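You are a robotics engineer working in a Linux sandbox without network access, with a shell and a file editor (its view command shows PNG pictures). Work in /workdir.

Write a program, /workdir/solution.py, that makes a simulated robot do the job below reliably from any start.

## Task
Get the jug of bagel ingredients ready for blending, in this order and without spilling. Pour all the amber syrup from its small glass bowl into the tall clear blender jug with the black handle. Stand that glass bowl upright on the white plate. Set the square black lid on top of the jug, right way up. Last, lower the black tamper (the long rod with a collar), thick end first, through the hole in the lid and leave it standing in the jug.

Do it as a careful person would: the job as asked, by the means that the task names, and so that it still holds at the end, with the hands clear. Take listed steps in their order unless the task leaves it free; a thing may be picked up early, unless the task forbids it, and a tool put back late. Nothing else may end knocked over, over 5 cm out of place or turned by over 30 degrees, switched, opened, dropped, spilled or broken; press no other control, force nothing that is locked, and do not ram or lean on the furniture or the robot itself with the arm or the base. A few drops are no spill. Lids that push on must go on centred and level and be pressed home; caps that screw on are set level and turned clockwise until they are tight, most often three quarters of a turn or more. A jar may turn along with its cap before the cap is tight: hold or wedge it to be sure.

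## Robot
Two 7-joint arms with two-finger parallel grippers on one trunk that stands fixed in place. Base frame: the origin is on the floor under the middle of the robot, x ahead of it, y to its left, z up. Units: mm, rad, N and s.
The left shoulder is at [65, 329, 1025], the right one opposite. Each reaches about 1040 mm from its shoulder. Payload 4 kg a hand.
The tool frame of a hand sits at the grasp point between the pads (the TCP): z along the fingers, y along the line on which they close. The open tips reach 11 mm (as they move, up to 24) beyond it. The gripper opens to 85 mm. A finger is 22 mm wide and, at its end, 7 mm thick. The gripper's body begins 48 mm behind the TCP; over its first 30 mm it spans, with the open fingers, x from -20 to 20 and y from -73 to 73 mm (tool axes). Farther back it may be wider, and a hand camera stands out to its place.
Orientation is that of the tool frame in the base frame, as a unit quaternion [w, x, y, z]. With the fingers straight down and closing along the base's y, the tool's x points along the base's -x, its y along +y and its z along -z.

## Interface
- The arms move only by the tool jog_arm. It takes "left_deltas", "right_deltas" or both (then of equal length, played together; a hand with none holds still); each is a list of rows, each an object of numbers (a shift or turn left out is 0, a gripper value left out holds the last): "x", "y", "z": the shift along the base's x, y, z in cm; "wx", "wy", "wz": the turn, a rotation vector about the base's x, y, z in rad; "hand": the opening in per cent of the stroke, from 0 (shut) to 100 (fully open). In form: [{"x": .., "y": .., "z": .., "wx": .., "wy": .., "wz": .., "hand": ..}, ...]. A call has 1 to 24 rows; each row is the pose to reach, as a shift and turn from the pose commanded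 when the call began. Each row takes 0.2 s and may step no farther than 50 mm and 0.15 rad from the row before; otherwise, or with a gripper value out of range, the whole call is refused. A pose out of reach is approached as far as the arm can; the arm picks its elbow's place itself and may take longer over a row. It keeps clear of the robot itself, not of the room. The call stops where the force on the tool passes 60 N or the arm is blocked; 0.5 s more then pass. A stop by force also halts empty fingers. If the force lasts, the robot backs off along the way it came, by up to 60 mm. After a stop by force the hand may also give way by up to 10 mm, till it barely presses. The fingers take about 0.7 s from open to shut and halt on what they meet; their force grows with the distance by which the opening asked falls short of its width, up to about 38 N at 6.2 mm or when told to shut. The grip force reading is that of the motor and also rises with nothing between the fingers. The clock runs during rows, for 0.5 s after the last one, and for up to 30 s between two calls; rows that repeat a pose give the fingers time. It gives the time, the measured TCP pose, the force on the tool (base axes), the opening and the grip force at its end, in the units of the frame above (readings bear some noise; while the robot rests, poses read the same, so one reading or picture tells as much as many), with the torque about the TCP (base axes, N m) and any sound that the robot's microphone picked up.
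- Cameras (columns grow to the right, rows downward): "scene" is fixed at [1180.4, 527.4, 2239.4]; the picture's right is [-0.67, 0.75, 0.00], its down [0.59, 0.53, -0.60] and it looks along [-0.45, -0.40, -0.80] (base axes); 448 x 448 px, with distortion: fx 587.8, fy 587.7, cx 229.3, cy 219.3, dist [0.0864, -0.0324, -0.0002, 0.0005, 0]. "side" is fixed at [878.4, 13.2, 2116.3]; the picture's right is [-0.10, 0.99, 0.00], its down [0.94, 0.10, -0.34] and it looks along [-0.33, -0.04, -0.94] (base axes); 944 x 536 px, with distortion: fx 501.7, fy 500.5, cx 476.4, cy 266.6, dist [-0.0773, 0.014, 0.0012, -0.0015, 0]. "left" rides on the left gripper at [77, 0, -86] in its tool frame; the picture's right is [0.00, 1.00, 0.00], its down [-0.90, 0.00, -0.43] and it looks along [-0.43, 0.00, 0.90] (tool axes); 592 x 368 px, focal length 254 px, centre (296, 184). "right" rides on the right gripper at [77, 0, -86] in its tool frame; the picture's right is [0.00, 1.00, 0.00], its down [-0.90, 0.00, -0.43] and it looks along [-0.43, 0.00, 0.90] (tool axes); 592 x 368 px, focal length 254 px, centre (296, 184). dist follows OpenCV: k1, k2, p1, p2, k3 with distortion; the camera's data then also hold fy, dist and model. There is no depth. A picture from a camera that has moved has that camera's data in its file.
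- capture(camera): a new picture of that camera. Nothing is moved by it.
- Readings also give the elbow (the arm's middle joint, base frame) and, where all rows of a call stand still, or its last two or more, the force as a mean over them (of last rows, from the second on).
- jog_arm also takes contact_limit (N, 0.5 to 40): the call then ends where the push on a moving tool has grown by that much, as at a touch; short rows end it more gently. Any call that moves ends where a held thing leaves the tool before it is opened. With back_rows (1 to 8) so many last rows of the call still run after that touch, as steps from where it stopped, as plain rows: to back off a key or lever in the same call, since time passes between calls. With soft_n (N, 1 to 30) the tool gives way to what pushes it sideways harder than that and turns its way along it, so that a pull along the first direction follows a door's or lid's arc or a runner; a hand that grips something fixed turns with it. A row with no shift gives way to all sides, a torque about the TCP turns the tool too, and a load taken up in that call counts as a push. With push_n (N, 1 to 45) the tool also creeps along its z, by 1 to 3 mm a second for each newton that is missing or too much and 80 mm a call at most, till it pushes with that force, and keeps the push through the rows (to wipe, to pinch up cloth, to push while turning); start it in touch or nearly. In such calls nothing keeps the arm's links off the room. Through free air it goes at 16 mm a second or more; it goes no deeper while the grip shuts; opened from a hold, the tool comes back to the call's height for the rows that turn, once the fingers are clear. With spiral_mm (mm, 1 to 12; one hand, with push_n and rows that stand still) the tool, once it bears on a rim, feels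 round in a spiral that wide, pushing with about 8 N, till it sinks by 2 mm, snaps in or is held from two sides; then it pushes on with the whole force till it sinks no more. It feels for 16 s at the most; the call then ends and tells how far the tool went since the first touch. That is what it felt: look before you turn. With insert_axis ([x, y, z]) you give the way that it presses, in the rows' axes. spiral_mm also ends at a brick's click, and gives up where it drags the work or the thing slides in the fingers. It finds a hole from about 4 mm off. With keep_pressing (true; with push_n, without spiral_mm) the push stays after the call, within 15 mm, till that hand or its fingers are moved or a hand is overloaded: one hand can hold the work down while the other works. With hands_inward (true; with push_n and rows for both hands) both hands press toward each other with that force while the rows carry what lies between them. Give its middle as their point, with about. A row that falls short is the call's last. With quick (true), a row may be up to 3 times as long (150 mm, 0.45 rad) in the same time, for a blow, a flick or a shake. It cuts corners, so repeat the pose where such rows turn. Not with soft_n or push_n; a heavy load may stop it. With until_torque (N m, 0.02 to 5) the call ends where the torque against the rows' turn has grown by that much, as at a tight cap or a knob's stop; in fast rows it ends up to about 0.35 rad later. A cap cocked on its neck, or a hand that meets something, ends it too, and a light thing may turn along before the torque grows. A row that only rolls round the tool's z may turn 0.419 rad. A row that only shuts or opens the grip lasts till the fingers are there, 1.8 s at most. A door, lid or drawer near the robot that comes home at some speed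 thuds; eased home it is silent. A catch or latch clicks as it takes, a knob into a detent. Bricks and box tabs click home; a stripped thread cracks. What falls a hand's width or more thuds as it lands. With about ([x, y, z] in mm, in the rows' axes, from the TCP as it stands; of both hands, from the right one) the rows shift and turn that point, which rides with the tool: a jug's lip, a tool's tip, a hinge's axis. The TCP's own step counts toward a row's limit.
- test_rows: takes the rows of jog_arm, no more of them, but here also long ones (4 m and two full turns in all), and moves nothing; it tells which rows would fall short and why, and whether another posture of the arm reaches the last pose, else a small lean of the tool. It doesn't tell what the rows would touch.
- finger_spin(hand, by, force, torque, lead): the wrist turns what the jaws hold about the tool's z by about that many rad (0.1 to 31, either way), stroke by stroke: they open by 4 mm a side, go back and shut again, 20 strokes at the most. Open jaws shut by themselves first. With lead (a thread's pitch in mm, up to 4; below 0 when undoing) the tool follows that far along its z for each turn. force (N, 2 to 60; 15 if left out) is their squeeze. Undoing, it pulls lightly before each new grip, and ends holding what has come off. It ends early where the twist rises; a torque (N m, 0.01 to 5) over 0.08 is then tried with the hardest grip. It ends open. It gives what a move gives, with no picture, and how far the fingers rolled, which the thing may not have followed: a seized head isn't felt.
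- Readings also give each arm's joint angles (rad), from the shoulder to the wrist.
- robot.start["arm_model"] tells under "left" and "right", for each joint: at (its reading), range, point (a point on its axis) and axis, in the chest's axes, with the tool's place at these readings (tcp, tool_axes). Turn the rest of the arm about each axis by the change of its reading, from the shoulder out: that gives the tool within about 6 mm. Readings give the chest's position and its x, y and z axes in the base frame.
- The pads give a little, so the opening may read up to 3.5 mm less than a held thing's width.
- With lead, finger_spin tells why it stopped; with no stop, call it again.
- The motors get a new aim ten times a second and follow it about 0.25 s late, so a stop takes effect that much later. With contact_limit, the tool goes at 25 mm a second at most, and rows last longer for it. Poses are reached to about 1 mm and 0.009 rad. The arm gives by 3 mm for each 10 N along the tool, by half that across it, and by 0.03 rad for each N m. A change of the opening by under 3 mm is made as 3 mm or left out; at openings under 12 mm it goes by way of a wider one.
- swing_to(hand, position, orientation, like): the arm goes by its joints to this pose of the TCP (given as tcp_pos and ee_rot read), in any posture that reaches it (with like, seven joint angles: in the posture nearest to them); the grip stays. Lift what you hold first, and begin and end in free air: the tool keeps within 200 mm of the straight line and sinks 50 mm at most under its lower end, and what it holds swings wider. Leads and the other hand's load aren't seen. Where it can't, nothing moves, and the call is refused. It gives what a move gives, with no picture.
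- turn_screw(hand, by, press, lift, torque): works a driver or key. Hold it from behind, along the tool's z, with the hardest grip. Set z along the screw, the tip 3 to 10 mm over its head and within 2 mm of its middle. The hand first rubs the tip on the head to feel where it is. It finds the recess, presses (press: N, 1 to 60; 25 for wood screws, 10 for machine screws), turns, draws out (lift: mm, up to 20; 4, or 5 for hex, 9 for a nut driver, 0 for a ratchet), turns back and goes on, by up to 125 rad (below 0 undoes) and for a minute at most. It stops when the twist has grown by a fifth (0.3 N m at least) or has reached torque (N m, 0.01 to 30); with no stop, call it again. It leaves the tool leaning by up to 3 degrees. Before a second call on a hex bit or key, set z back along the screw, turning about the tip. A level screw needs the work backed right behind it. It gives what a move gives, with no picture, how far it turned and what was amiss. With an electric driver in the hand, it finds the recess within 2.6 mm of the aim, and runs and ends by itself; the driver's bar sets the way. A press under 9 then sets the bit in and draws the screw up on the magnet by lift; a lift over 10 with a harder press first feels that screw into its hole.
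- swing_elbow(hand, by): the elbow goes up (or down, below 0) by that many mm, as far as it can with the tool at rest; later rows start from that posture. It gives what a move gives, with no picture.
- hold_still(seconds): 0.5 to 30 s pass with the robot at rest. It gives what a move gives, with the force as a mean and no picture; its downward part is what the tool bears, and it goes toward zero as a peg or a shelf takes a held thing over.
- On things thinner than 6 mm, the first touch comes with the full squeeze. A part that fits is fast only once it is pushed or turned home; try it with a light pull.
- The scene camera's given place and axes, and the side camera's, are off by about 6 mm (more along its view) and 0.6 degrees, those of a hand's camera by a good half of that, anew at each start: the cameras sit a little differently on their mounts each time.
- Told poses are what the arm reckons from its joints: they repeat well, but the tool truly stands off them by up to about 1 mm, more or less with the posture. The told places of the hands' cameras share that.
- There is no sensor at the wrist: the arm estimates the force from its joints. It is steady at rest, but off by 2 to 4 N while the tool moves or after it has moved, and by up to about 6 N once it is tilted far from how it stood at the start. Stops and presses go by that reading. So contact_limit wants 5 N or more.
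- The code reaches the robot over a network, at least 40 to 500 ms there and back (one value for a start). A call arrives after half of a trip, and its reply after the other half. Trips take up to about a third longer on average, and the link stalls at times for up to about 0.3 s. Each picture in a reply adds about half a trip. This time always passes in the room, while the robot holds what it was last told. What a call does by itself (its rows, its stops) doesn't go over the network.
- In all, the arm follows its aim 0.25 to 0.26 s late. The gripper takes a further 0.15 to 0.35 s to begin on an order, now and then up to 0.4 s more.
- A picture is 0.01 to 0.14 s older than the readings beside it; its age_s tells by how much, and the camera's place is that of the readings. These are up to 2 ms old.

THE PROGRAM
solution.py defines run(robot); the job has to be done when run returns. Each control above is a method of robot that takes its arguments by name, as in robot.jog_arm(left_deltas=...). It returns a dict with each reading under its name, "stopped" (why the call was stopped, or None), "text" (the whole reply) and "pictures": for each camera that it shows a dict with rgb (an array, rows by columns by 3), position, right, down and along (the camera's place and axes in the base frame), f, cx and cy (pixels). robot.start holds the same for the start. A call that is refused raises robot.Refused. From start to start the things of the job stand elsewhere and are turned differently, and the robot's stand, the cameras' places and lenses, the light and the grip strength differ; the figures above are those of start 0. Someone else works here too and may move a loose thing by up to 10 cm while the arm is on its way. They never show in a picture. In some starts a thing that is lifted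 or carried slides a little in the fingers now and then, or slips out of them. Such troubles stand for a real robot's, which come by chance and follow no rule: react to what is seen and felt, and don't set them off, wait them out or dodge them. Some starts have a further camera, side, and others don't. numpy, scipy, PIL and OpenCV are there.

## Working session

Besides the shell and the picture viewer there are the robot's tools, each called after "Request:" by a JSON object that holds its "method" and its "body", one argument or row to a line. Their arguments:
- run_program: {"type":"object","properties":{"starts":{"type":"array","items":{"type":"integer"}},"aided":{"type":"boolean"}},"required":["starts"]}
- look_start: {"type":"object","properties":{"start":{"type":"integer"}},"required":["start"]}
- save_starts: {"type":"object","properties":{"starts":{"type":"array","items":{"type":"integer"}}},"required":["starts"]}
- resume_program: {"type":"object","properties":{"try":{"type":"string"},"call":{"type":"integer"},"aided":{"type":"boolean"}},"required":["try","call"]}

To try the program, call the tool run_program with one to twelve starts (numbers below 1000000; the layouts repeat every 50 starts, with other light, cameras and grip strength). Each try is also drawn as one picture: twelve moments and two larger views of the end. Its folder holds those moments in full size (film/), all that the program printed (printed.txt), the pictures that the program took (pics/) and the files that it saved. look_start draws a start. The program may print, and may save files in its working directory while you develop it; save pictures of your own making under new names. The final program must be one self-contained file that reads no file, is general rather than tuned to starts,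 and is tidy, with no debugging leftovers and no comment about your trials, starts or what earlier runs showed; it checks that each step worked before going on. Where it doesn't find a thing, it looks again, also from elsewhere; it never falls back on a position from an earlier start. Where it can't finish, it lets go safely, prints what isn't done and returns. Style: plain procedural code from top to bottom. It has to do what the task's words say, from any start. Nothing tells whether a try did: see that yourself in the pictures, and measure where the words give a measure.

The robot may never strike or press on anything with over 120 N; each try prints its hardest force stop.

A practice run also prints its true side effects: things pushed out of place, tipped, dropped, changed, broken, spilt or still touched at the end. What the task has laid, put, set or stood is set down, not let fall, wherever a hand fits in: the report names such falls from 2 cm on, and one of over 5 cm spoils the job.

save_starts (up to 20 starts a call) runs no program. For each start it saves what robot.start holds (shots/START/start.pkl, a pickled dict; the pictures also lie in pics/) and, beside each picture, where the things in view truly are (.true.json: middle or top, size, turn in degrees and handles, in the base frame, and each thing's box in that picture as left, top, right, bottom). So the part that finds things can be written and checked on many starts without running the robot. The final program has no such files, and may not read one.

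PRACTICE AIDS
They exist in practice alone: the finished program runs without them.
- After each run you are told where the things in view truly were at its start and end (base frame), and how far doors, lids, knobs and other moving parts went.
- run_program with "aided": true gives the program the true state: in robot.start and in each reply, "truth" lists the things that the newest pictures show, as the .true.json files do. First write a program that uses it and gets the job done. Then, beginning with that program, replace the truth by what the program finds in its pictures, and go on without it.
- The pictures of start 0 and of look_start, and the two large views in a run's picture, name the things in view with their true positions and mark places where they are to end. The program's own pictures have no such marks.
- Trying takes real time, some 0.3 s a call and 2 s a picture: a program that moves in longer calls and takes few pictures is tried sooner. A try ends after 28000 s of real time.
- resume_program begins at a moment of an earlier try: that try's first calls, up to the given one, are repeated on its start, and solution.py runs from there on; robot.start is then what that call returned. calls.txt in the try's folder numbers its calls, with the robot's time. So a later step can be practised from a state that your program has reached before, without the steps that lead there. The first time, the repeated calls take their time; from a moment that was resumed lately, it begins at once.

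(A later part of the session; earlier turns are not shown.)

Request:
{"method": "run_program", "body": {
  "starts": [0,1,3,5,6,7,10,12],
  "aided": true
}}

```text
start 0: the program ran to its end; ended at 131 s after 75 calls; force stops 0; side effects: blender lid is still touched; picture: runs/009_start0/film.png
truly, at the start (base frame, mm): glass syrup bowl middle [618.0, 162.0, 935.0], turned 173.0 degrees; blender jug middle [601.0, -29.0, 1055.0], turned 143.0 degrees; side plate middle [830.0, 170.0, 920.0], turned -90.0 degrees; blender lid middle [675.0, -261.0, 942.0], turned -91.0 degrees; blender tamper middle [805.0, -207.0, 944.0], turned -142.0 degrees
truly, at the end (base frame, mm): glass syrup bowl middle [836.0, 158.0, 941.0], turned -124.0 degrees; blender jug middle [601.0, -29.0, 1055.0], turned 143.0 degrees; side plate middle [830.0, 170.0, 920.0], turned -90.0 degrees; blender lid middle [677.0, -260.0, 1001.0], turned -91.0 degrees; blender tamper middle [805.0, -207.0, 944.0], turned -142.0 degrees; bowl cupboard drawer middle [709.0, -375.0, 734.0], slid to 0.0 (shut 0.0, open 380.0); egg middle [970.0, -392.0, 936.0], turned 167.0 degrees; lid middle [1010.0, -215.0, 1004.0], turned -90.0 degrees; egg bowl middle [985.0, -390.0, 935.0], turned -90.0 degrees; seed mix jar middle [1010.0, -215.0, 959.0], turned -90.0 degrees; kitchen scale middle [860.0, -570.0, 919.0], turned -90.0 degrees; kitchen scale tare button middle [774.0, -625.0, 929.0], slid to -0.0 (shut 0.0, open 2.0); lid middle [1010.0, -100.0, 1029.0], turned -90.0 degrees; egg middle [1017.0, -392.0, 936.0], turned 167.0 degrees; coconut oil jar middle [1010.0, -100.0, 971.0], turned -90.0 degrees
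truly, parts that move: baking unit top drawer slides from 0 (shut) to 380 (open) mm: 0 at the start, 0 to 0 on the way, 0 at the end; kitchen scale tare button slides from 0 (shut) to 2 (open) mm: -0 at the start, -0 to -0 on the way, -0 at the end; bowl cupboard drawer slides from 0 (shut) to 380 (open) mm: 0 at the start, 0 to 0 on the way, 0 at the end
the right arm finds no clear way

start 1: the program ran to its end; ended at 13 s after 18 calls; force stops 0; side effects: none; picture: runs/009_start1/film.png
truly, at the start (base frame, mm): glass syrup bowl middle [728.0, 382.0, 935.0], turned 35.0 degrees; blender jug middle [569.0, -37.0, 1055.0], turned -97.0 degrees; side plate middle [830.0, 170.0, 920.0], turned -90.0 degrees; blender lid middle [598.0, -366.0, 942.0], turned -53.0 degrees; blender tamper middle [805.0, -207.0, 944.0], turned -142.0 degrees
truly, at the end (base frame, mm): glass syrup bowl middle [728.0, 382.0, 935.0], turned 35.0 degrees; blender jug middle [569.0, -37.0, 1055.0], turned -97.0 degrees; side plate middle [830.0, 170.0, 920.0], turned -90.0 degrees; blender lid middle [598.0, -366.0, 942.0], turned -53.0 degrees; blender tamper middle [805.0, -207.0, 944.0], turned -142.0 degrees; kitchen scale tare button middle [774.0, -625.0, 929.0], slid to -0.0 (shut 0.0, open 2.0); pink ring mould middle [900.0, 444.0, 923.0], turned -90.0 degrees; kitchen scale middle [860.0, -570.0, 919.0], turned -90.0 degrees
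truly, parts that move: kitchen scale tare button slides from 0 (shut) to 2 (open) mm: -0 at the start, -0 to -0 on the way, -0 at the end; bowl cupboard drawer slides from 0 (shut) to 380 (open) mm: 0 at the start, 0 to 0 on the way, 0 at the end
the left arm finds no clear way

start 3: the program ran to its end; ended at 17 s after 18 calls; force stops 0; side effects: none; picture: runs/009_start3/film.png
truly, at the start (base frame, mm): glass syrup bowl middle [651.0, 424.0, 935.0], turned -120.0 degrees; blender jug middle [609.0, -27.0, 1055.0], turned 173.0 degrees; side plate middle [830.0, 170.0, 920.0], turned -90.0 degrees; blender lid middle [585.0, -334.0, 942.0], turned 163.0 degrees; blender tamper middle [805.0, -207.0, 944.0], turned -142.0 degrees
truly, at the end (base frame, mm): glass syrup bowl middle [651.0, 424.0, 935.0], turned -120.0 degrees; blender jug middle [609.0, -27.0, 1055.0], turned 173.0 degrees; side plate middle [830.0, 170.0, 920.0], turned -90.0 degrees; blender lid middle [585.0, -334.0, 942.0], turned 163.0 degrees; blender tamper middle [805.0, -207.0, 944.0], turned -142.0 degrees; kitchen scale tare button middle [774.0, -625.0, 929.0], slid to -0.0 (shut 0.0, open 2.0); pink ring mould middle [900.0, 444.0, 923.0], turned -90.0 degrees; kitchen scale middle [860.0, -570.0, 919.0], turned -90.0 degrees
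truly, parts that move: kitchen scale tare button slides from 0 (shut) to 2 (open) mm: -0 at the start, -0 to -0 on the way, -0 at the end; bowl cupboard drawer slides from 0 (shut) to 380 (open) mm: 0 at the start, 0 to 0 on the way, 0 at the end
the left arm finds no clear way

start 5: the program ran to its end; ended at 198 s after 111 calls; force stops 0; side effects: none; picture: runs/009_start5/film.png
truly, at the start (base frame, mm): glass syrup bowl middle [536.0, 267.0, 935.0], turned -83.0 degrees; blender jug middle [573.0, -111.0, 1055.0], turned 89.0 degrees; side plate middle [830.0, 70.0, 920.0], turned -90.0 degrees; blender lid middle [556.0, -458.0, 942.0], turned -14.0 degrees; blender tamper middle [805.0, -307.0, 944.0], turned -142.0 degrees
truly, at the end (base frame, mm): glass syrup bowl middle [831.0, 56.0, 941.0], turned -29.0 degrees; blender jug middle [573.0, -111.0, 1055.0], turned 89.0 degrees; side plate middle [830.0, 70.0, 920.0], turned -90.0 degrees; blender lid middle [553.0, -96.0, 1212.0], turned -2.0 degrees; blender tamper middle [556.0, -94.0, 1201.0], turned -31.0 degrees
truly, parts that move: baking unit top drawer slides from 0 (shut) to 380 (open) mm: 0 at the start, 0 to 0 on the way, 0 at the end; kitchen scale tare button slides from 0 (shut) to 2 (open) mm: -0 at the start, -0 to -0 on the way, -0 at the end; bowl cupboard drawer slides from 0 (shut) to 380 (open) mm: 0 at the start, 0 to 0 on the way, 0 at the end

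start 6: the program ran to its end; ended at 13 s after 18 calls; force stops 0; side effects: none; picture: runs/009_start6/film.png
truly, at the start (base frame, mm): glass syrup bowl middle [536.0, 256.0, 935.0], turned 147.0 degrees; blender jug middle [589.0, 90.0, 1055.0], turned 178.0 degrees; side plate middle [780.0, 320.0, 920.0], turned -90.0 degrees; blender lid middle [544.0, -199.0, 942.0], turned 169.0 degrees; blender tamper middle [755.0, -57.0, 944.0], turned -142.0 degrees; kitchen scale tare button middle [724.0, -475.0, 929.0], slid to -0.0 (shut 0.0, open 2.0)
truly, at the end (base frame, mm): glass syrup bowl middle [536.0, 256.0, 935.0], turned 147.0 degrees; blender jug middle [589.0, 90.0, 1055.0], turned 178.0 degrees; side plate middle [780.0, 320.0, 920.0], turned -90.0 degrees; blender lid middle [544.0, -199.0, 942.0], turned 169.0 degrees; blender tamper middle [755.0, -57.0, 944.0], turned -142.0 degrees; kitchen scale tare button middle [724.0, -475.0, 929.0], slid to -0.0 (shut 0.0, open 2.0); kitchen scale middle [810.0, -420.0, 919.0], turned -90.0 degrees; egg middle [920.0, -242.0, 936.0], turned 167.0 degrees; pink ring mould middle [850.0, 594.0, 923.0], turned -90.0 degrees
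truly, parts that move: kitchen scale tare button slides from 0 (shut) to 2 (open) mm: -0 at the start, -0 to -0 on the way, -0 at the end; baking unit top drawer slides from 0 (shut) to 380 (open) mm: 0 at the start, 0 to 0 on the way, 0 at the end; bowl cupboard drawer slides from 0 (shut) to 380 (open) mm: 0 at the start, 0 to 0 on the way, 0 at the end
the left arm finds no clear way

start 7: the program ran to its end; ended at 17 s after 18 calls; force stops 0; side effects: none; picture: runs/009_start7/film.png
truly, at the start (base frame, mm): glass syrup bowl middle [571.0, 343.0, 935.0], turned -139.0 degrees; blender jug middle [536.0, -38.0, 1055.0], turned -15.0 degrees; side plate middle [780.0, 220.0, 920.0], turned -90.0 degrees; blender lid middle [530.0, -253.0, 942.0], turned 91.0 degrees; blender tamper middle [755.0, -157.0, 944.0], turned -142.0 degrees
truly, at the end (base frame, mm): glass syrup bowl middle [571.0, 343.0, 935.0], turned -139.0 degrees; blender jug middle [536.0, -38.0, 1055.0], turned -15.0 degrees; side plate middle [780.0, 220.0, 920.0], turned -90.0 degrees; blender lid middle [530.0, -253.0, 942.0], turned 91.0 degrees; blender tamper middle [755.0, -157.0, 944.0], turned -142.0 degrees; kitchen scale tare button middle [724.0, -575.0, 929.0], slid to -0.0 (shut 0.0, open 2.0); kitchen scale middle [810.0, -520.0, 919.0], turned -90.0 degrees; pink ring mould middle [850.0, 494.0, 923.0], turned -90.0 degrees; egg middle [920.0, -342.0, 936.0], turned 167.0 degrees; egg bowl middle [935.0, -340.0, 935.0], turned -90.0 degrees
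truly, parts that move: baking unit top drawer slides from 0 (shut) to 380 (open) mm: 0 at the start, 0 to 0 on the way, 0 at the end; kitchen scale tare button slides from 0 (shut) to 2 (open) mm: -0 at the start, -0 to -0 on the way, -0 at the end; bowl cupboard drawer slides from 0 (shut) to 380 (open) mm: 0 at the start, 0 to 0 on the way, 0 at the end
the left arm finds no clear way

start 10: the program ran to its end; ended at 14 s after 18 calls; force stops 0; side effects: none; picture: runs/009_start10/film.png
truly, at the start (base frame, mm): glass syrup bowl middle [481.0, 336.0, 935.0], turned -168.0 degrees; blender jug middle [562.0, -2.0, 1055.0], turned -92.0 degrees; side plate middle [780.0, 220.0, 920.0], turned -90.0 degrees; blender lid middle [512.0, -288.0, 942.0], turned -50.0 degrees; blender tamper middle [755.0, -157.0, 944.0], turned -142.0 degrees
truly, at the end (base frame, mm): glass syrup bowl middle [481.0, 336.0, 935.0], turned -168.0 degrees; blender jug middle [562.0, -2.0, 1055.0], turned -92.0 degrees; side plate middle [780.0, 220.0, 920.0], turned -90.0 degrees; blender lid middle [512.0, -288.0, 942.0], turned -50.0 degrees; blender tamper middle [755.0, -157.0, 944.0], turned -142.0 degrees; kitchen scale tare button middle [724.0, -575.0, 929.0], slid to -0.0 (shut 0.0, open 2.0); kitchen scale middle [810.0, -520.0, 919.0], turned -90.0 degrees; pink ring mould middle [850.0, 494.0, 923.0], turned -90.0 degrees; egg middle [920.0, -342.0, 936.0], turned 167.0 degrees; egg bowl middle [935.0, -340.0, 935.0], turned -90.0 degrees
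truly, parts that move: baking unit top drawer slides from 0 (shut) to 380 (open) mm: 0 at the start, 0 to 0 on the way, 0 at the end; kitchen scale tare button slides from 0 (shut) to 2 (open) mm: -0 at the start, -0 to -0 on the way, -0 at the end; bowl cupboard drawer slides from 0 (shut) to 380 (open) mm: 0 at the start, 0 to 0 on the way, 0 at the end
the left arm finds no clear way

start 12: the program ran to its end; ended at 15 s after 18 calls; force stops 0; side effects: none; picture: runs/009_start12/film.png
truly, at the start (base frame, mm): glass syrup bowl middle [496.0, 303.0, 935.0], turned -84.0 degrees; blender jug middle [518.0, -88.0, 1055.0], turned -9.0 degrees; side plate middle [730.0, 170.0, 920.0], turned -90.0 degrees; blender lid middle [454.0, -359.0, 942.0], turned 114.0 degrees; blender tamper middle [705.0, -207.0, 944.0], turned -142.0 degrees
truly, at the end (base frame, mm): glass syrup bowl middle [496.0, 303.0, 935.0], turned -84.0 degrees; blender jug middle [518.0, -88.0, 1055.0], turned -9.0 degrees; side plate middle [730.0, 170.0, 920.0], turned -90.0 degrees; blender lid middle [454.0, -359.0, 942.0], turned 114.0 degrees; blender tamper middle [705.0, -207.0, 944.0], turned -142.0 degrees; pink ring mould middle [800.0, 444.0, 923.0], turned -90.0 degrees; kitchen scale tare button middle [674.0, -625.0, 929.0], slid to -0.0 (shut 0.0, open 2.0); kitchen scale middle [760.0, -570.0, 919.0], turned -90.0 degrees; egg middle [870.0, -392.0, 936.0], turned 167.0 degrees; egg bowl middle [885.0, -390.0, 935.0], turned -90.0 degrees; lid middle [910.0, -215.0, 1004.0], turned -90.0 degrees; egg middle [917.0, -392.0, 936.0], turned 167.0 degrees; seed mix jar middle [910.0, -215.0, 959.0], turned -90.0 degrees
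truly, parts that move: baking unit top drawer slides from 0 (shut) to 380 (open) mm: 0 at the start, 0 to 0 on the way, 0 at the end; kitchen scale tare button slides from 0 (shut) to 2 (open) mm: -0 at the start, -0 to -0 on the way, -0 at the end; bowl cupboard drawer slides from 0 (shut) to 380 (open) mm: 0 at the start, 0 to 0 on the way, 0 at the end
the left arm finds no clear way
```

```bash
cd /workdir; for s in 1 3 6 7; do cat runs/009_start$s/dbg.txt | cut -c1-220; echo; done; cut -c1-170 runs/009_start5/dbg.txt; grep -E "lid|travel right" runs/009_start0/dbg.txt | cut -c1-150
```

```text
   2.3    >> jog_arm ['left hand out of reach, approached as far as the arm can: row 7 (row 7: joint 6, 7 at its end (1 is at the shoulder); short by 9.0 mm and 0.017 rad)']
   2.3 short left None [8.05 4.02 3.52] ['left hand out of reach, approached as far as the arm can: row 7 (row 7: joint 6, 7 at its end (1 is at the shoulder); short by 9.0 mm and 0.017 rad)']
   3.6    >> jog_arm ['left hand out of reach, approached as far as the arm can: row 2 (row 2: joint 6, 7 at its end (1 is at the shoulder); short by 5.0 mm and 0.087 rad)']
   3.6 short left None [-27.41  45.46  -7.84] ['left hand out of reach, approached as far as the arm can: row 2 (row 2: joint 6, 7 at its end (1 is at the shoulder); short by 5.0 mm and 0.087 rad)']
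   5.0    >> jog_arm ['left hand out of reach, approached as far as the arm can: row 2 (row 2: joint 6, 7 at its end (1 is at the shoulder); short by 2.0 mm and 0.105 rad)']
   5.0 short left None [-14.77   0.   -20.27] ['left hand out of reach, approached as far as the arm can: row 2 (row 2: joint 6, 7 at its end (1 is at the shoulder); short by 2.0 mm and 0.105 rad)']
   6.3    >> jog_arm ['left hand out of reach, approached as far as the arm can: row 2 (row 2: joint 6, 7 at its end (1 is at the shoulder); short by 6.0 mm and 0.105 rad)']
   6.3 short left None [-14.84 -73.58 130.96] ['left hand out of reach, approached as far as the arm can: row 2 (row 2: joint 6, 7 at its end (1 is at the shoulder); short by 6.0 mm and 0.105 rad)']
   8.6    >> jog_arm ['right hand out of reach, approached as far as the arm can: row 7 (row 7: joint 6, 7 at its end (1 is at the shoulder); short by 10.0 mm and 0.017 rad)']
   8.6 short right None [ 9.04 -3.17  3.27] ['right hand out of reach, approached as far as the arm can: row 7 (row 7: joint 6, 7 at its end (1 is at the shoulder); short by 10.0 mm and 0.017 rad)']
   9.9    >> jog_arm ['right hand out of reach, approached as far as the arm can: row 2 (row 2: joint 6, 7 at its end (1 is at the shoulder); short by 5.0 mm and 0.087 rad)']
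   9.9 short right None [-26.78 -45.75  -7.97] ['right hand out of reach, approached as far as the arm can: row 2 (row 2: joint 6, 7 at its end (1 is at the shoulder); short by 5.0 mm and 0.087 rad)']
  11.3    >> jog_arm ['right hand out of reach, approached as far as the arm can: row 2 (row 2: joint 6, 7 at its end (1 is at the shoulder); short by 2.0 mm and 0.105 rad)']
  11.3 short right None [-15.47   0.1  -20.38] ['right hand out of reach, approached as far as the arm can: row 2 (row 2: joint 6, 7 at its end (1 is at the shoulder); short by 2.0 mm and 0.105 rad)']
  12.6    >> jog_arm ['right hand out of reach, approached as far as the arm can: row 2 (row 2: joint 6, 7 at its end (1 is at the shoulder); short by 6.0 mm and 0.105 rad)']
  12.6 short right None [-14.75  73.83 131.05] ['right hand out of reach, approached as far as the arm can: row 2 (row 2: joint 6, 7 at its end (1 is at the shoulder); short by 6.0 mm and 0.105 rad)']
  12.6 travel left 1 4 514.4 0 15

   2.7    >> jog_arm ['left hand out of reach, approached as far as the arm can: row 7 (row 7: joint 6, 7 at its end (1 is at the shoulder); short by 9.0 mm and 0.017 rad)']
   2.7 short left None [8.56 3.71 3.25] ['left hand out of reach, approached as far as the arm can: row 7 (row 7: joint 6, 7 at its end (1 is at the shoulder); short by 9.0 mm and 0.017 rad)']
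   4.3    >> jog_arm ['left hand out of reach, approached as far as the arm can: row 2 (row 2: joint 6, 7 at its end (1 is at the shoulder); short by 5.0 mm and 0.087 rad)']
   4.3 short left None [-27.25  45.38  -6.94] ['left hand out of reach, approached as far as the arm can: row 2 (row 2: joint 6, 7 at its end (1 is at the shoulder); short by 5.0 mm and 0.087 rad)']
   6.1    >> jog_arm ['left hand out of reach, approached as far as the arm can: row 2 (row 2: joint 6, 7 at its end (1 is at the shoulder); short by 2.0 mm and 0.105 rad)']
   6.1 short left None [-14.65  -0.5  -20.65] ['left hand out of reach, approached as far as the arm can: row 2 (row 2: joint 6, 7 at its end (1 is at the shoulder); short by 2.0 mm and 0.105 rad)']
   7.8    >> jog_arm ['left hand out of reach, approached as far as the arm can: row 2 (row 2: joint 6, 7 at its end (1 is at the shoulder); short by 6.0 mm and 0.105 rad)']
   7.8 short left None [-14.86 -74.24 131.12] ['left hand out of reach, approached as far as the arm can: row 2 (row 2: joint 6, 7 at its end (1 is at the shoulder); short by 6.0 mm and 0.105 rad)']
  10.6    >> jog_arm ['right hand out of reach, approached as far as the arm can: row 7 (row 7: joint 6, 7 at its end (1 is at the shoulder); short by 9.0 mm and 0.017 rad)']
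  10.6 short right None [ 7.98 -3.99  3.21] ['right hand out of reach, approached as far as the arm can: row 7 (row 7: joint 6, 7 at its end (1 is at the shoulder); short by 9.0 mm and 0.017 rad)']
  12.2    >> jog_arm ['right hand out of reach, approached as far as the arm can: row 2 (row 2: joint 6, 7 at its end (1 is at the shoulder); short by 5.0 mm and 0.087 rad)']
  12.2 short right None [-27.47 -45.12  -7.11] ['right hand out of reach, approached as far as the arm can: row 2 (row 2: joint 6, 7 at its end (1 is at the shoulder); short by 5.0 mm and 0.087 rad)']
  14.0    >> jog_arm ['right hand out of reach, approached as far as the arm can: row 2 (row 2: joint 6, 7 at its end (1 is at the shoulder); short by 2.0 mm and 0.105 rad)']
  14.0 short right None [-15.17   0.2  -19.98] ['right hand out of reach, approached as far as the arm can: row 2 (row 2: joint 6, 7 at its end (1 is at the shoulder); short by 2.0 mm and 0.105 rad)']
  15.7    >> jog_arm ['right hand out of reach, approached as far as the arm can: row 2 (row 2: joint 6, 7 at its end (1 is at the shoulder); short by 6.0 mm and 0.105 rad)']
  15.7 short right None [-14.98  73.51 130.83] ['right hand out of reach, approached as far as the arm can: row 2 (row 2: joint 6, 7 at its end (1 is at the shoulder); short by 6.0 mm and 0.105 rad)']
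  15.7 travel left 1 4 510.9 0 15

   2.4    >> jog_arm ['left hand out of reach, approached as far as the arm can: row 7 (row 7: joint 6, 7 at its end (1 is at the shoulder); short by 9.0 mm and 0.017 rad)']
   2.4 short left None [7.98 3.33 3.08] ['left hand out of reach, approached as far as the arm can: row 7 (row 7: joint 6, 7 at its end (1 is at the shoulder); short by 9.0 mm and 0.017 rad)']
   3.6    >> jog_arm ['left hand out of reach, approached as far as the arm can: row 2 (row 2: joint 6, 7 at its end (1 is at the shoulder); short by 5.0 mm and 0.087 rad)']
   3.6 short left None [-27.41  44.86  -7.81] ['left hand out of reach, approached as far as the arm can: row 2 (row 2: joint 6, 7 at its end (1 is at the shoulder); short by 5.0 mm and 0.087 rad)']
   5.0    >> jog_arm ['left hand out of reach, approached as far as the arm can: row 2 (row 2: joint 6, 7 at its end (1 is at the shoulder); short by 2.0 mm and 0.105 rad)']
   5.0 short left None [-15.    -0.4  -20.55] ['left hand out of reach, approached as far as the arm can: row 2 (row 2: joint 6, 7 at its end (1 is at the shoulder); short by 2.0 mm and 0.105 rad)']
   6.3    >> jog_arm ['left hand out of reach, approached as far as the arm can: row 2 (row 2: joint 6, 7 at its end (1 is at the shoulder); short by 6.0 mm and 0.105 rad)']
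   6.3 short left None [-14.97 -73.59 131.25] ['left hand out of reach, approached as far as the arm can: row 2 (row 2: joint 6, 7 at its end (1 is at the shoulder); short by 6.0 mm and 0.105 rad)']
   8.7    >> jog_arm ['right hand out of reach, approached as far as the arm can: row 7 (row 7: joint 6, 7 at its end (1 is at the shoulder); short by 9.0 mm and 0.017 rad)']
   8.7 short right None [ 8.05 -3.58  3.4 ] ['right hand out of reach, approached as far as the arm can: row 7 (row 7: joint 6, 7 at its end (1 is at the shoulder); short by 9.0 mm and 0.017 rad)']
   9.9    >> jog_arm ['right hand out of reach, approached as far as the arm can: row 2 (row 2: joint 6, 7 at its end (1 is at the shoulder); short by 5.0 mm and 0.087 rad)']
   9.9 short right None [-27.27 -45.25  -7.15] ['right hand out of reach, approached as far as the arm can: row 2 (row 2: joint 6, 7 at its end (1 is at the shoulder); short by 5.0 mm and 0.087 rad)']
  11.2    >> jog_arm ['right hand out of reach, approached as far as the arm can: row 2 (row 2: joint 6, 7 at its end (1 is at the shoulder); short by 2.0 mm and 0.105 rad)']
  11.2 short right None [-14.42   0.7  -20.37] ['right hand out of reach, approached as far as the arm can: row 2 (row 2: joint 6, 7 at its end (1 is at the shoulder); short by 2.0 mm and 0.105 rad)']
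  12.5    >> jog_arm ['right hand out of reach, approached as far as the arm can: row 2 (row 2: joint 6, 7 at its end (1 is at the shoulder); short by 6.0 mm and 0.105 rad)']
  12.5 short right None [-14.88  73.85 131.34] ['right hand out of reach, approached as far as the arm can: row 2 (row 2: joint 6, 7 at its end (1 is at the shoulder); short by 6.0 mm and 0.105 rad)']
  12.5 travel left 1 0 498.3 0 15

   2.7    >> jog_arm ['left hand out of reach, approached as far as the arm can: row 7 (row 7: joint 6, 7 at its end (1 is at the shoulder); short by 9.0 mm and 0.017 rad)']
   2.7 short left None [8.01 3.79 2.8 ] ['left hand out of reach, approached as far as the arm can: row 7 (row 7: joint 6, 7 at its end (1 is at the shoulder); short by 9.0 mm and 0.017 rad)']
   4.5    >> jog_arm ['left hand out of reach, approached as far as the arm can: row 2 (row 2: joint 6, 7 at its end (1 is at the shoulder); short by 5.0 mm and 0.087 rad)']
   4.5 short left None [-27.72  44.87  -7.18] ['left hand out of reach, approached as far as the arm can: row 2 (row 2: joint 6, 7 at its end (1 is at the shoulder); short by 5.0 mm and 0.087 rad)']
   6.2    >> jog_arm ['left hand out of reach, approached as far as the arm can: row 2 (row 2: joint 6, 7 at its end (1 is at the shoulder); short by 2.0 mm and 0.105 rad)']
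   6.2 short left None [-14.45  -0.4  -19.96] ['left hand out of reach, approached as far as the arm can: row 2 (row 2: joint 6, 7 at its end (1 is at the shoulder); short by 2.0 mm and 0.105 rad)']
   8.0    >> jog_arm ['left hand out of reach, approached as far as the arm can: row 2 (row 2: joint 6, 7 at its end (1 is at the shoulder); short by 6.0 mm and 0.105 rad)']
   8.0 short left None [-15.03 -74.66 131.39] ['left hand out of reach, approached as far as the arm can: row 2 (row 2: joint 6, 7 at its end (1 is at the shoulder); short by 6.0 mm and 0.105 rad)']
  10.8    >> jog_arm ['right hand out of reach, approached as far as the arm can: row 7 (row 7: joint 6, 7 at its end (1 is at the shoulder); short by 9.0 mm and 0.017 rad)']
  10.8 short right None [ 7.25 -3.87  3.34] ['right hand out of reach, approached as far as the arm can: row 7 (row 7: joint 6, 7 at its end (1 is at the shoulder); short by 9.0 mm and 0.017 rad)']
  12.6    >> jog_arm ['right hand out of reach, approached as far as the arm can: row 2 (row 2: joint 6, 7 at its end (1 is at the shoulder); short by 5.0 mm and 0.087 rad)']
  12.6 short right None [-27.13 -44.49  -7.81] ['right hand out of reach, approached as far as the arm can: row 2 (row 2: joint 6, 7 at its end (1 is at the shoulder); short by 5.0 mm and 0.087 rad)']
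  14.4    >> jog_arm ['right hand out of reach, approached as far as the arm can: row 2 (row 2: joint 6, 7 at its end (1 is at the shoulder); short by 2.0 mm and 0.105 rad)']
  14.4 short right None [-14.93   1.1  -20.42] ['right hand out of reach, approached as far as the arm can: row 2 (row 2: joint 6, 7 at its end (1 is at the shoulder); short by 2.0 mm and 0.105 rad)']
  16.2    >> jog_arm ['right hand out of reach, approached as far as the arm can: row 2 (row 2: joint 6, 7 at its end (1 is at the shoulder); short by 6.0 mm and 0.105 rad)']
  16.2 short right None [-14.82  74.36 131.16] ['right hand out of reach, approached as far as the arm can: row 2 (row 2: joint 6, 7 at its end (1 is at the shoulder); short by 6.0 mm and 0.105 rad)']
  16.2 travel left 1 0 496.8 0 15

  23.5 travel left 1 0 1.5 10 15
  26.8 travel right 0 0 1.7 15 15
  29.4 travel left 0 0 1.8 13 15
  32.4 travel left 3 0 2.2 62 65
  34.6 left [497.5, 258.4, 1032.3] F [-1.6, -1.4, -0.2] gap 31.9 0.2 ([536.0, 267.0, 935.0], -83.0, 0) bowl_pre
  34.6 moved [0. 0. 0.]
  37.8 left [498.4, 258.8, 963.3] F [-1.4, -1.0, 1.4] gap 31.9 0.1  scene
  39.9 left [498.8, 259.0, 965.2] F [-0.6, 0.7, 3.9] gap 7.2 41.6 ([535.0, 263.0, 936.0], -87.0, 2) bowl_grip
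  42.2 left [497.9, 258.1, 1023.4] F [-2.5, -0.3, -1.4] gap 6.1 40.3 ([530.0, 261.0, 988.0], -86.0, 11) bowl_held
  42.2 pour [437.33 243.75  18.32  16.63  16.25  16.58  17.49  20.73 369.1  414.75 511.17] 19
  50.6 left [495.1, -157.8, 1273.1] F [-2.6, -0.8, -1.6] gap 6.1 40.4 ([521.0, -139.0, 1237.0], -55.0, 12) pour0
  50.6 jug moved [0. 0. 0.]
  65.3 left [571.2, -68.1, 1309.2] F [-2.6, 0.9, 0.0] gap 6.1 39.8 ([547.0, -108.0, 1296.0], -30.0, 127) pour115
  81.5 left [571.3, -68.0, 1309.1] F [-2.6, 1.0, 0.1] gap 6.1 40.3 ([547.0, -108.0, 1296.0], -30.0, 127) drain
  91.7 travel left 7 2 7.5 6 65
 104.0    >> jog_arm ["stopped in row 6 (left hand): the force on the tool changed by as much as was asked; the commanded pose now lies on the row's line, as far along as
 104.0 short left stopped in row 6 (left hand): the force on the tool changed by as much as was asked; the commanded pose now lies on the row's line, as far along as the 
 104.0 left [816.5, 32.8, 980.3] F [-2.2, -0.6, 0.6] gap 5.5 40.7 ([831.0, 62.0, 1007.0], -29.0, 12) plate_pre
 107.7 left [816.7, 33.3, 1059.8] F [-2.3, 0.6, -0.2] gap 30.0 0.1 ([831.0, 56.0, 941.0], -29.0, 0) placed
 107.7 travel left 2 0 0.5 15 15
 110.0 travel left 1 0 2.4 11 15
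 113.6 travel right 2 0 1.3 20 20
 116.5 travel right 0 4 9.4 10 20
 120.3 right [510.1, -401.8, 1033.0] F [-0.3, -0.3, -0.3] gap 60.4 0.0 ([556.0, -458.0, 942.0], -14.0, 0) lid_pre
 120.3 moved [0. 0. 0.]
 126.0 right [562.7, -415.1, 974.8] F [-1.6, 1.4, -0.5] gap 60.4 0.1  scene
 128.5 right [563.1, -415.4, 975.8] F [0.5, 1.1, 4.1] gap 26.0 38.3 ([556.0, -459.0, 942.0], -14.0, 0) lid_grip
 130.9 right [563.2, -415.1, 1035.6] F [0.1, 0.9, -3.8] gap 26.0 37.9 ([556.0, -459.0, 1002.0], -14.0, 0) lid_held
 130.9 travel right 0 1 11.0 3 20
 139.7 right [553.8, -51.0, 1284.4] F [0.4, 0.4, -2.2] gap 38.4 41.3 ([555.0, -95.0, 1251.0], -1.0, 0) lid_over
 143.7    >> jog_arm ["stopped in row 14 (right hand): the force on the tool changed by as much as was asked; the commanded pose now lies on the row's line, as far along 
 143.7 short right stopped in row 14 (right hand): the force on the tool changed by as much as was asked; the commanded pose now lies on the row's line, as far along as t
 143.7 right [552.6, -50.8, 1248.6] F [-2.3, 1.3, -0.3] gap 38.8 41.7 ([554.0, -95.0, 1216.0], -1.0, 0) lid_down
 145.8 right [554.0, -50.9, 1248.7] F [-0.3, 1.3, -0.4] gap 58.0 0.0 ([553.0, -96.0, 1212.0], -2.0, 3) lid_free
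 148.4 right [492.0, -50.8, 1313.7] F [0.5, 0.7, -1.4] gap 58.0 0.0 ([553.0, -96.0, 1212.0], -2.0, 3) lid_on
 148.4 travel right 1 1 2.7 8 15
 153.2 travel right 8 0 1.6 15 50
 157.4 right [762.9, -408.7, 1028.8] F [-1.2, -0.5, -0.8] gap 60.0 0.0 ([805.0, -307.0, 944.0], -142.0, 83) tamper_pre
 162.0 right [805.6, -383.3, 953.4] F [-0.6, -0.1, 0.4] gap 60.0 0.0  tamper_pre
 164.0 right [805.5, -383.5, 953.6] F [-0.7, -0.5, 1.5] gap 28.9 41.7 ([805.0, -307.0, 944.0], -141.0, 83) tamper_grip
 166.8 right [805.0, -382.6, 1033.6] F [0.2, 0.3, -1.9] gap 28.9 41.1 ([805.0, -306.0, 1024.0], -140.0, 83) tamper_held
 166.8 travel right 0 0 2.3 10 25
 174.1 right [599.5, -329.5, 1253.3] F [0.3, -0.5, -4.1] gap 28.9 42.1 ([600.0, -330.0, 1176.0], -73.0, 0) tamper_up
 174.1 travel left 1 0 0.4 15 15
 176.1 travel right 1 1 6.9 6 25
 181.5 right [553.5, -96.1, 1486.4] F [-0.1, 0.9, -1.8] gap 28.9 41.7 ([554.0, -96.0, 1410.0], -31.0, 0) tamper_over
 192.6    >> jog_arm ["stopped in row 14 (right hand): the force on the tool changed by as much as was asked; the commanded pose now lies on the row's line, as far along 
 192.6 short right stopped in row 14 (right hand): the force on the tool changed by as much as was asked; the commanded pose now lies on the row's line, as far along as t
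 192.6 right [552.9, -95.4, 1279.7] F [-0.4, -0.1, -0.6] gap 28.9 41.6 ([555.0, -95.0, 1203.0], -31.0, 1) tamper_in
 197.2 right [464.0, -108.9, 1299.6] F [0.7, 0.8, -1.8] gap 70.9 0.0 ([556.0, -94.0, 1201.0], -31.0, 3) end
  27.6 travel right 0 0 1.6 15 15
 115.3 travel right 3 0 1.9 20 20
 118.2 travel right 2 0 1.1 8 20
 120.6 right [630.7, -318.2, 1034.5] F [-0.9, -1.1, 0.4] gap 60.5 0.1 ([675.0, -261.0, 942.0], -91.0, 0) lid_pre
 128.5 right [631.9, -263.2, 975.1] F [-1.1, -1.7, 4.2] gap 26.5 35.5 ([676.0, -261.0, 942.0], -91.0, 0) lid_grip
 130.8 right [632.2, -262.8, 1035.0] F [-1.3, -1.5, -2.8] gap 26.5 34.8 ([677.0, -260.0, 1002.0], -91.0, 0) lid_held
 130.8 travel right 2 4 124.2 0 20
```

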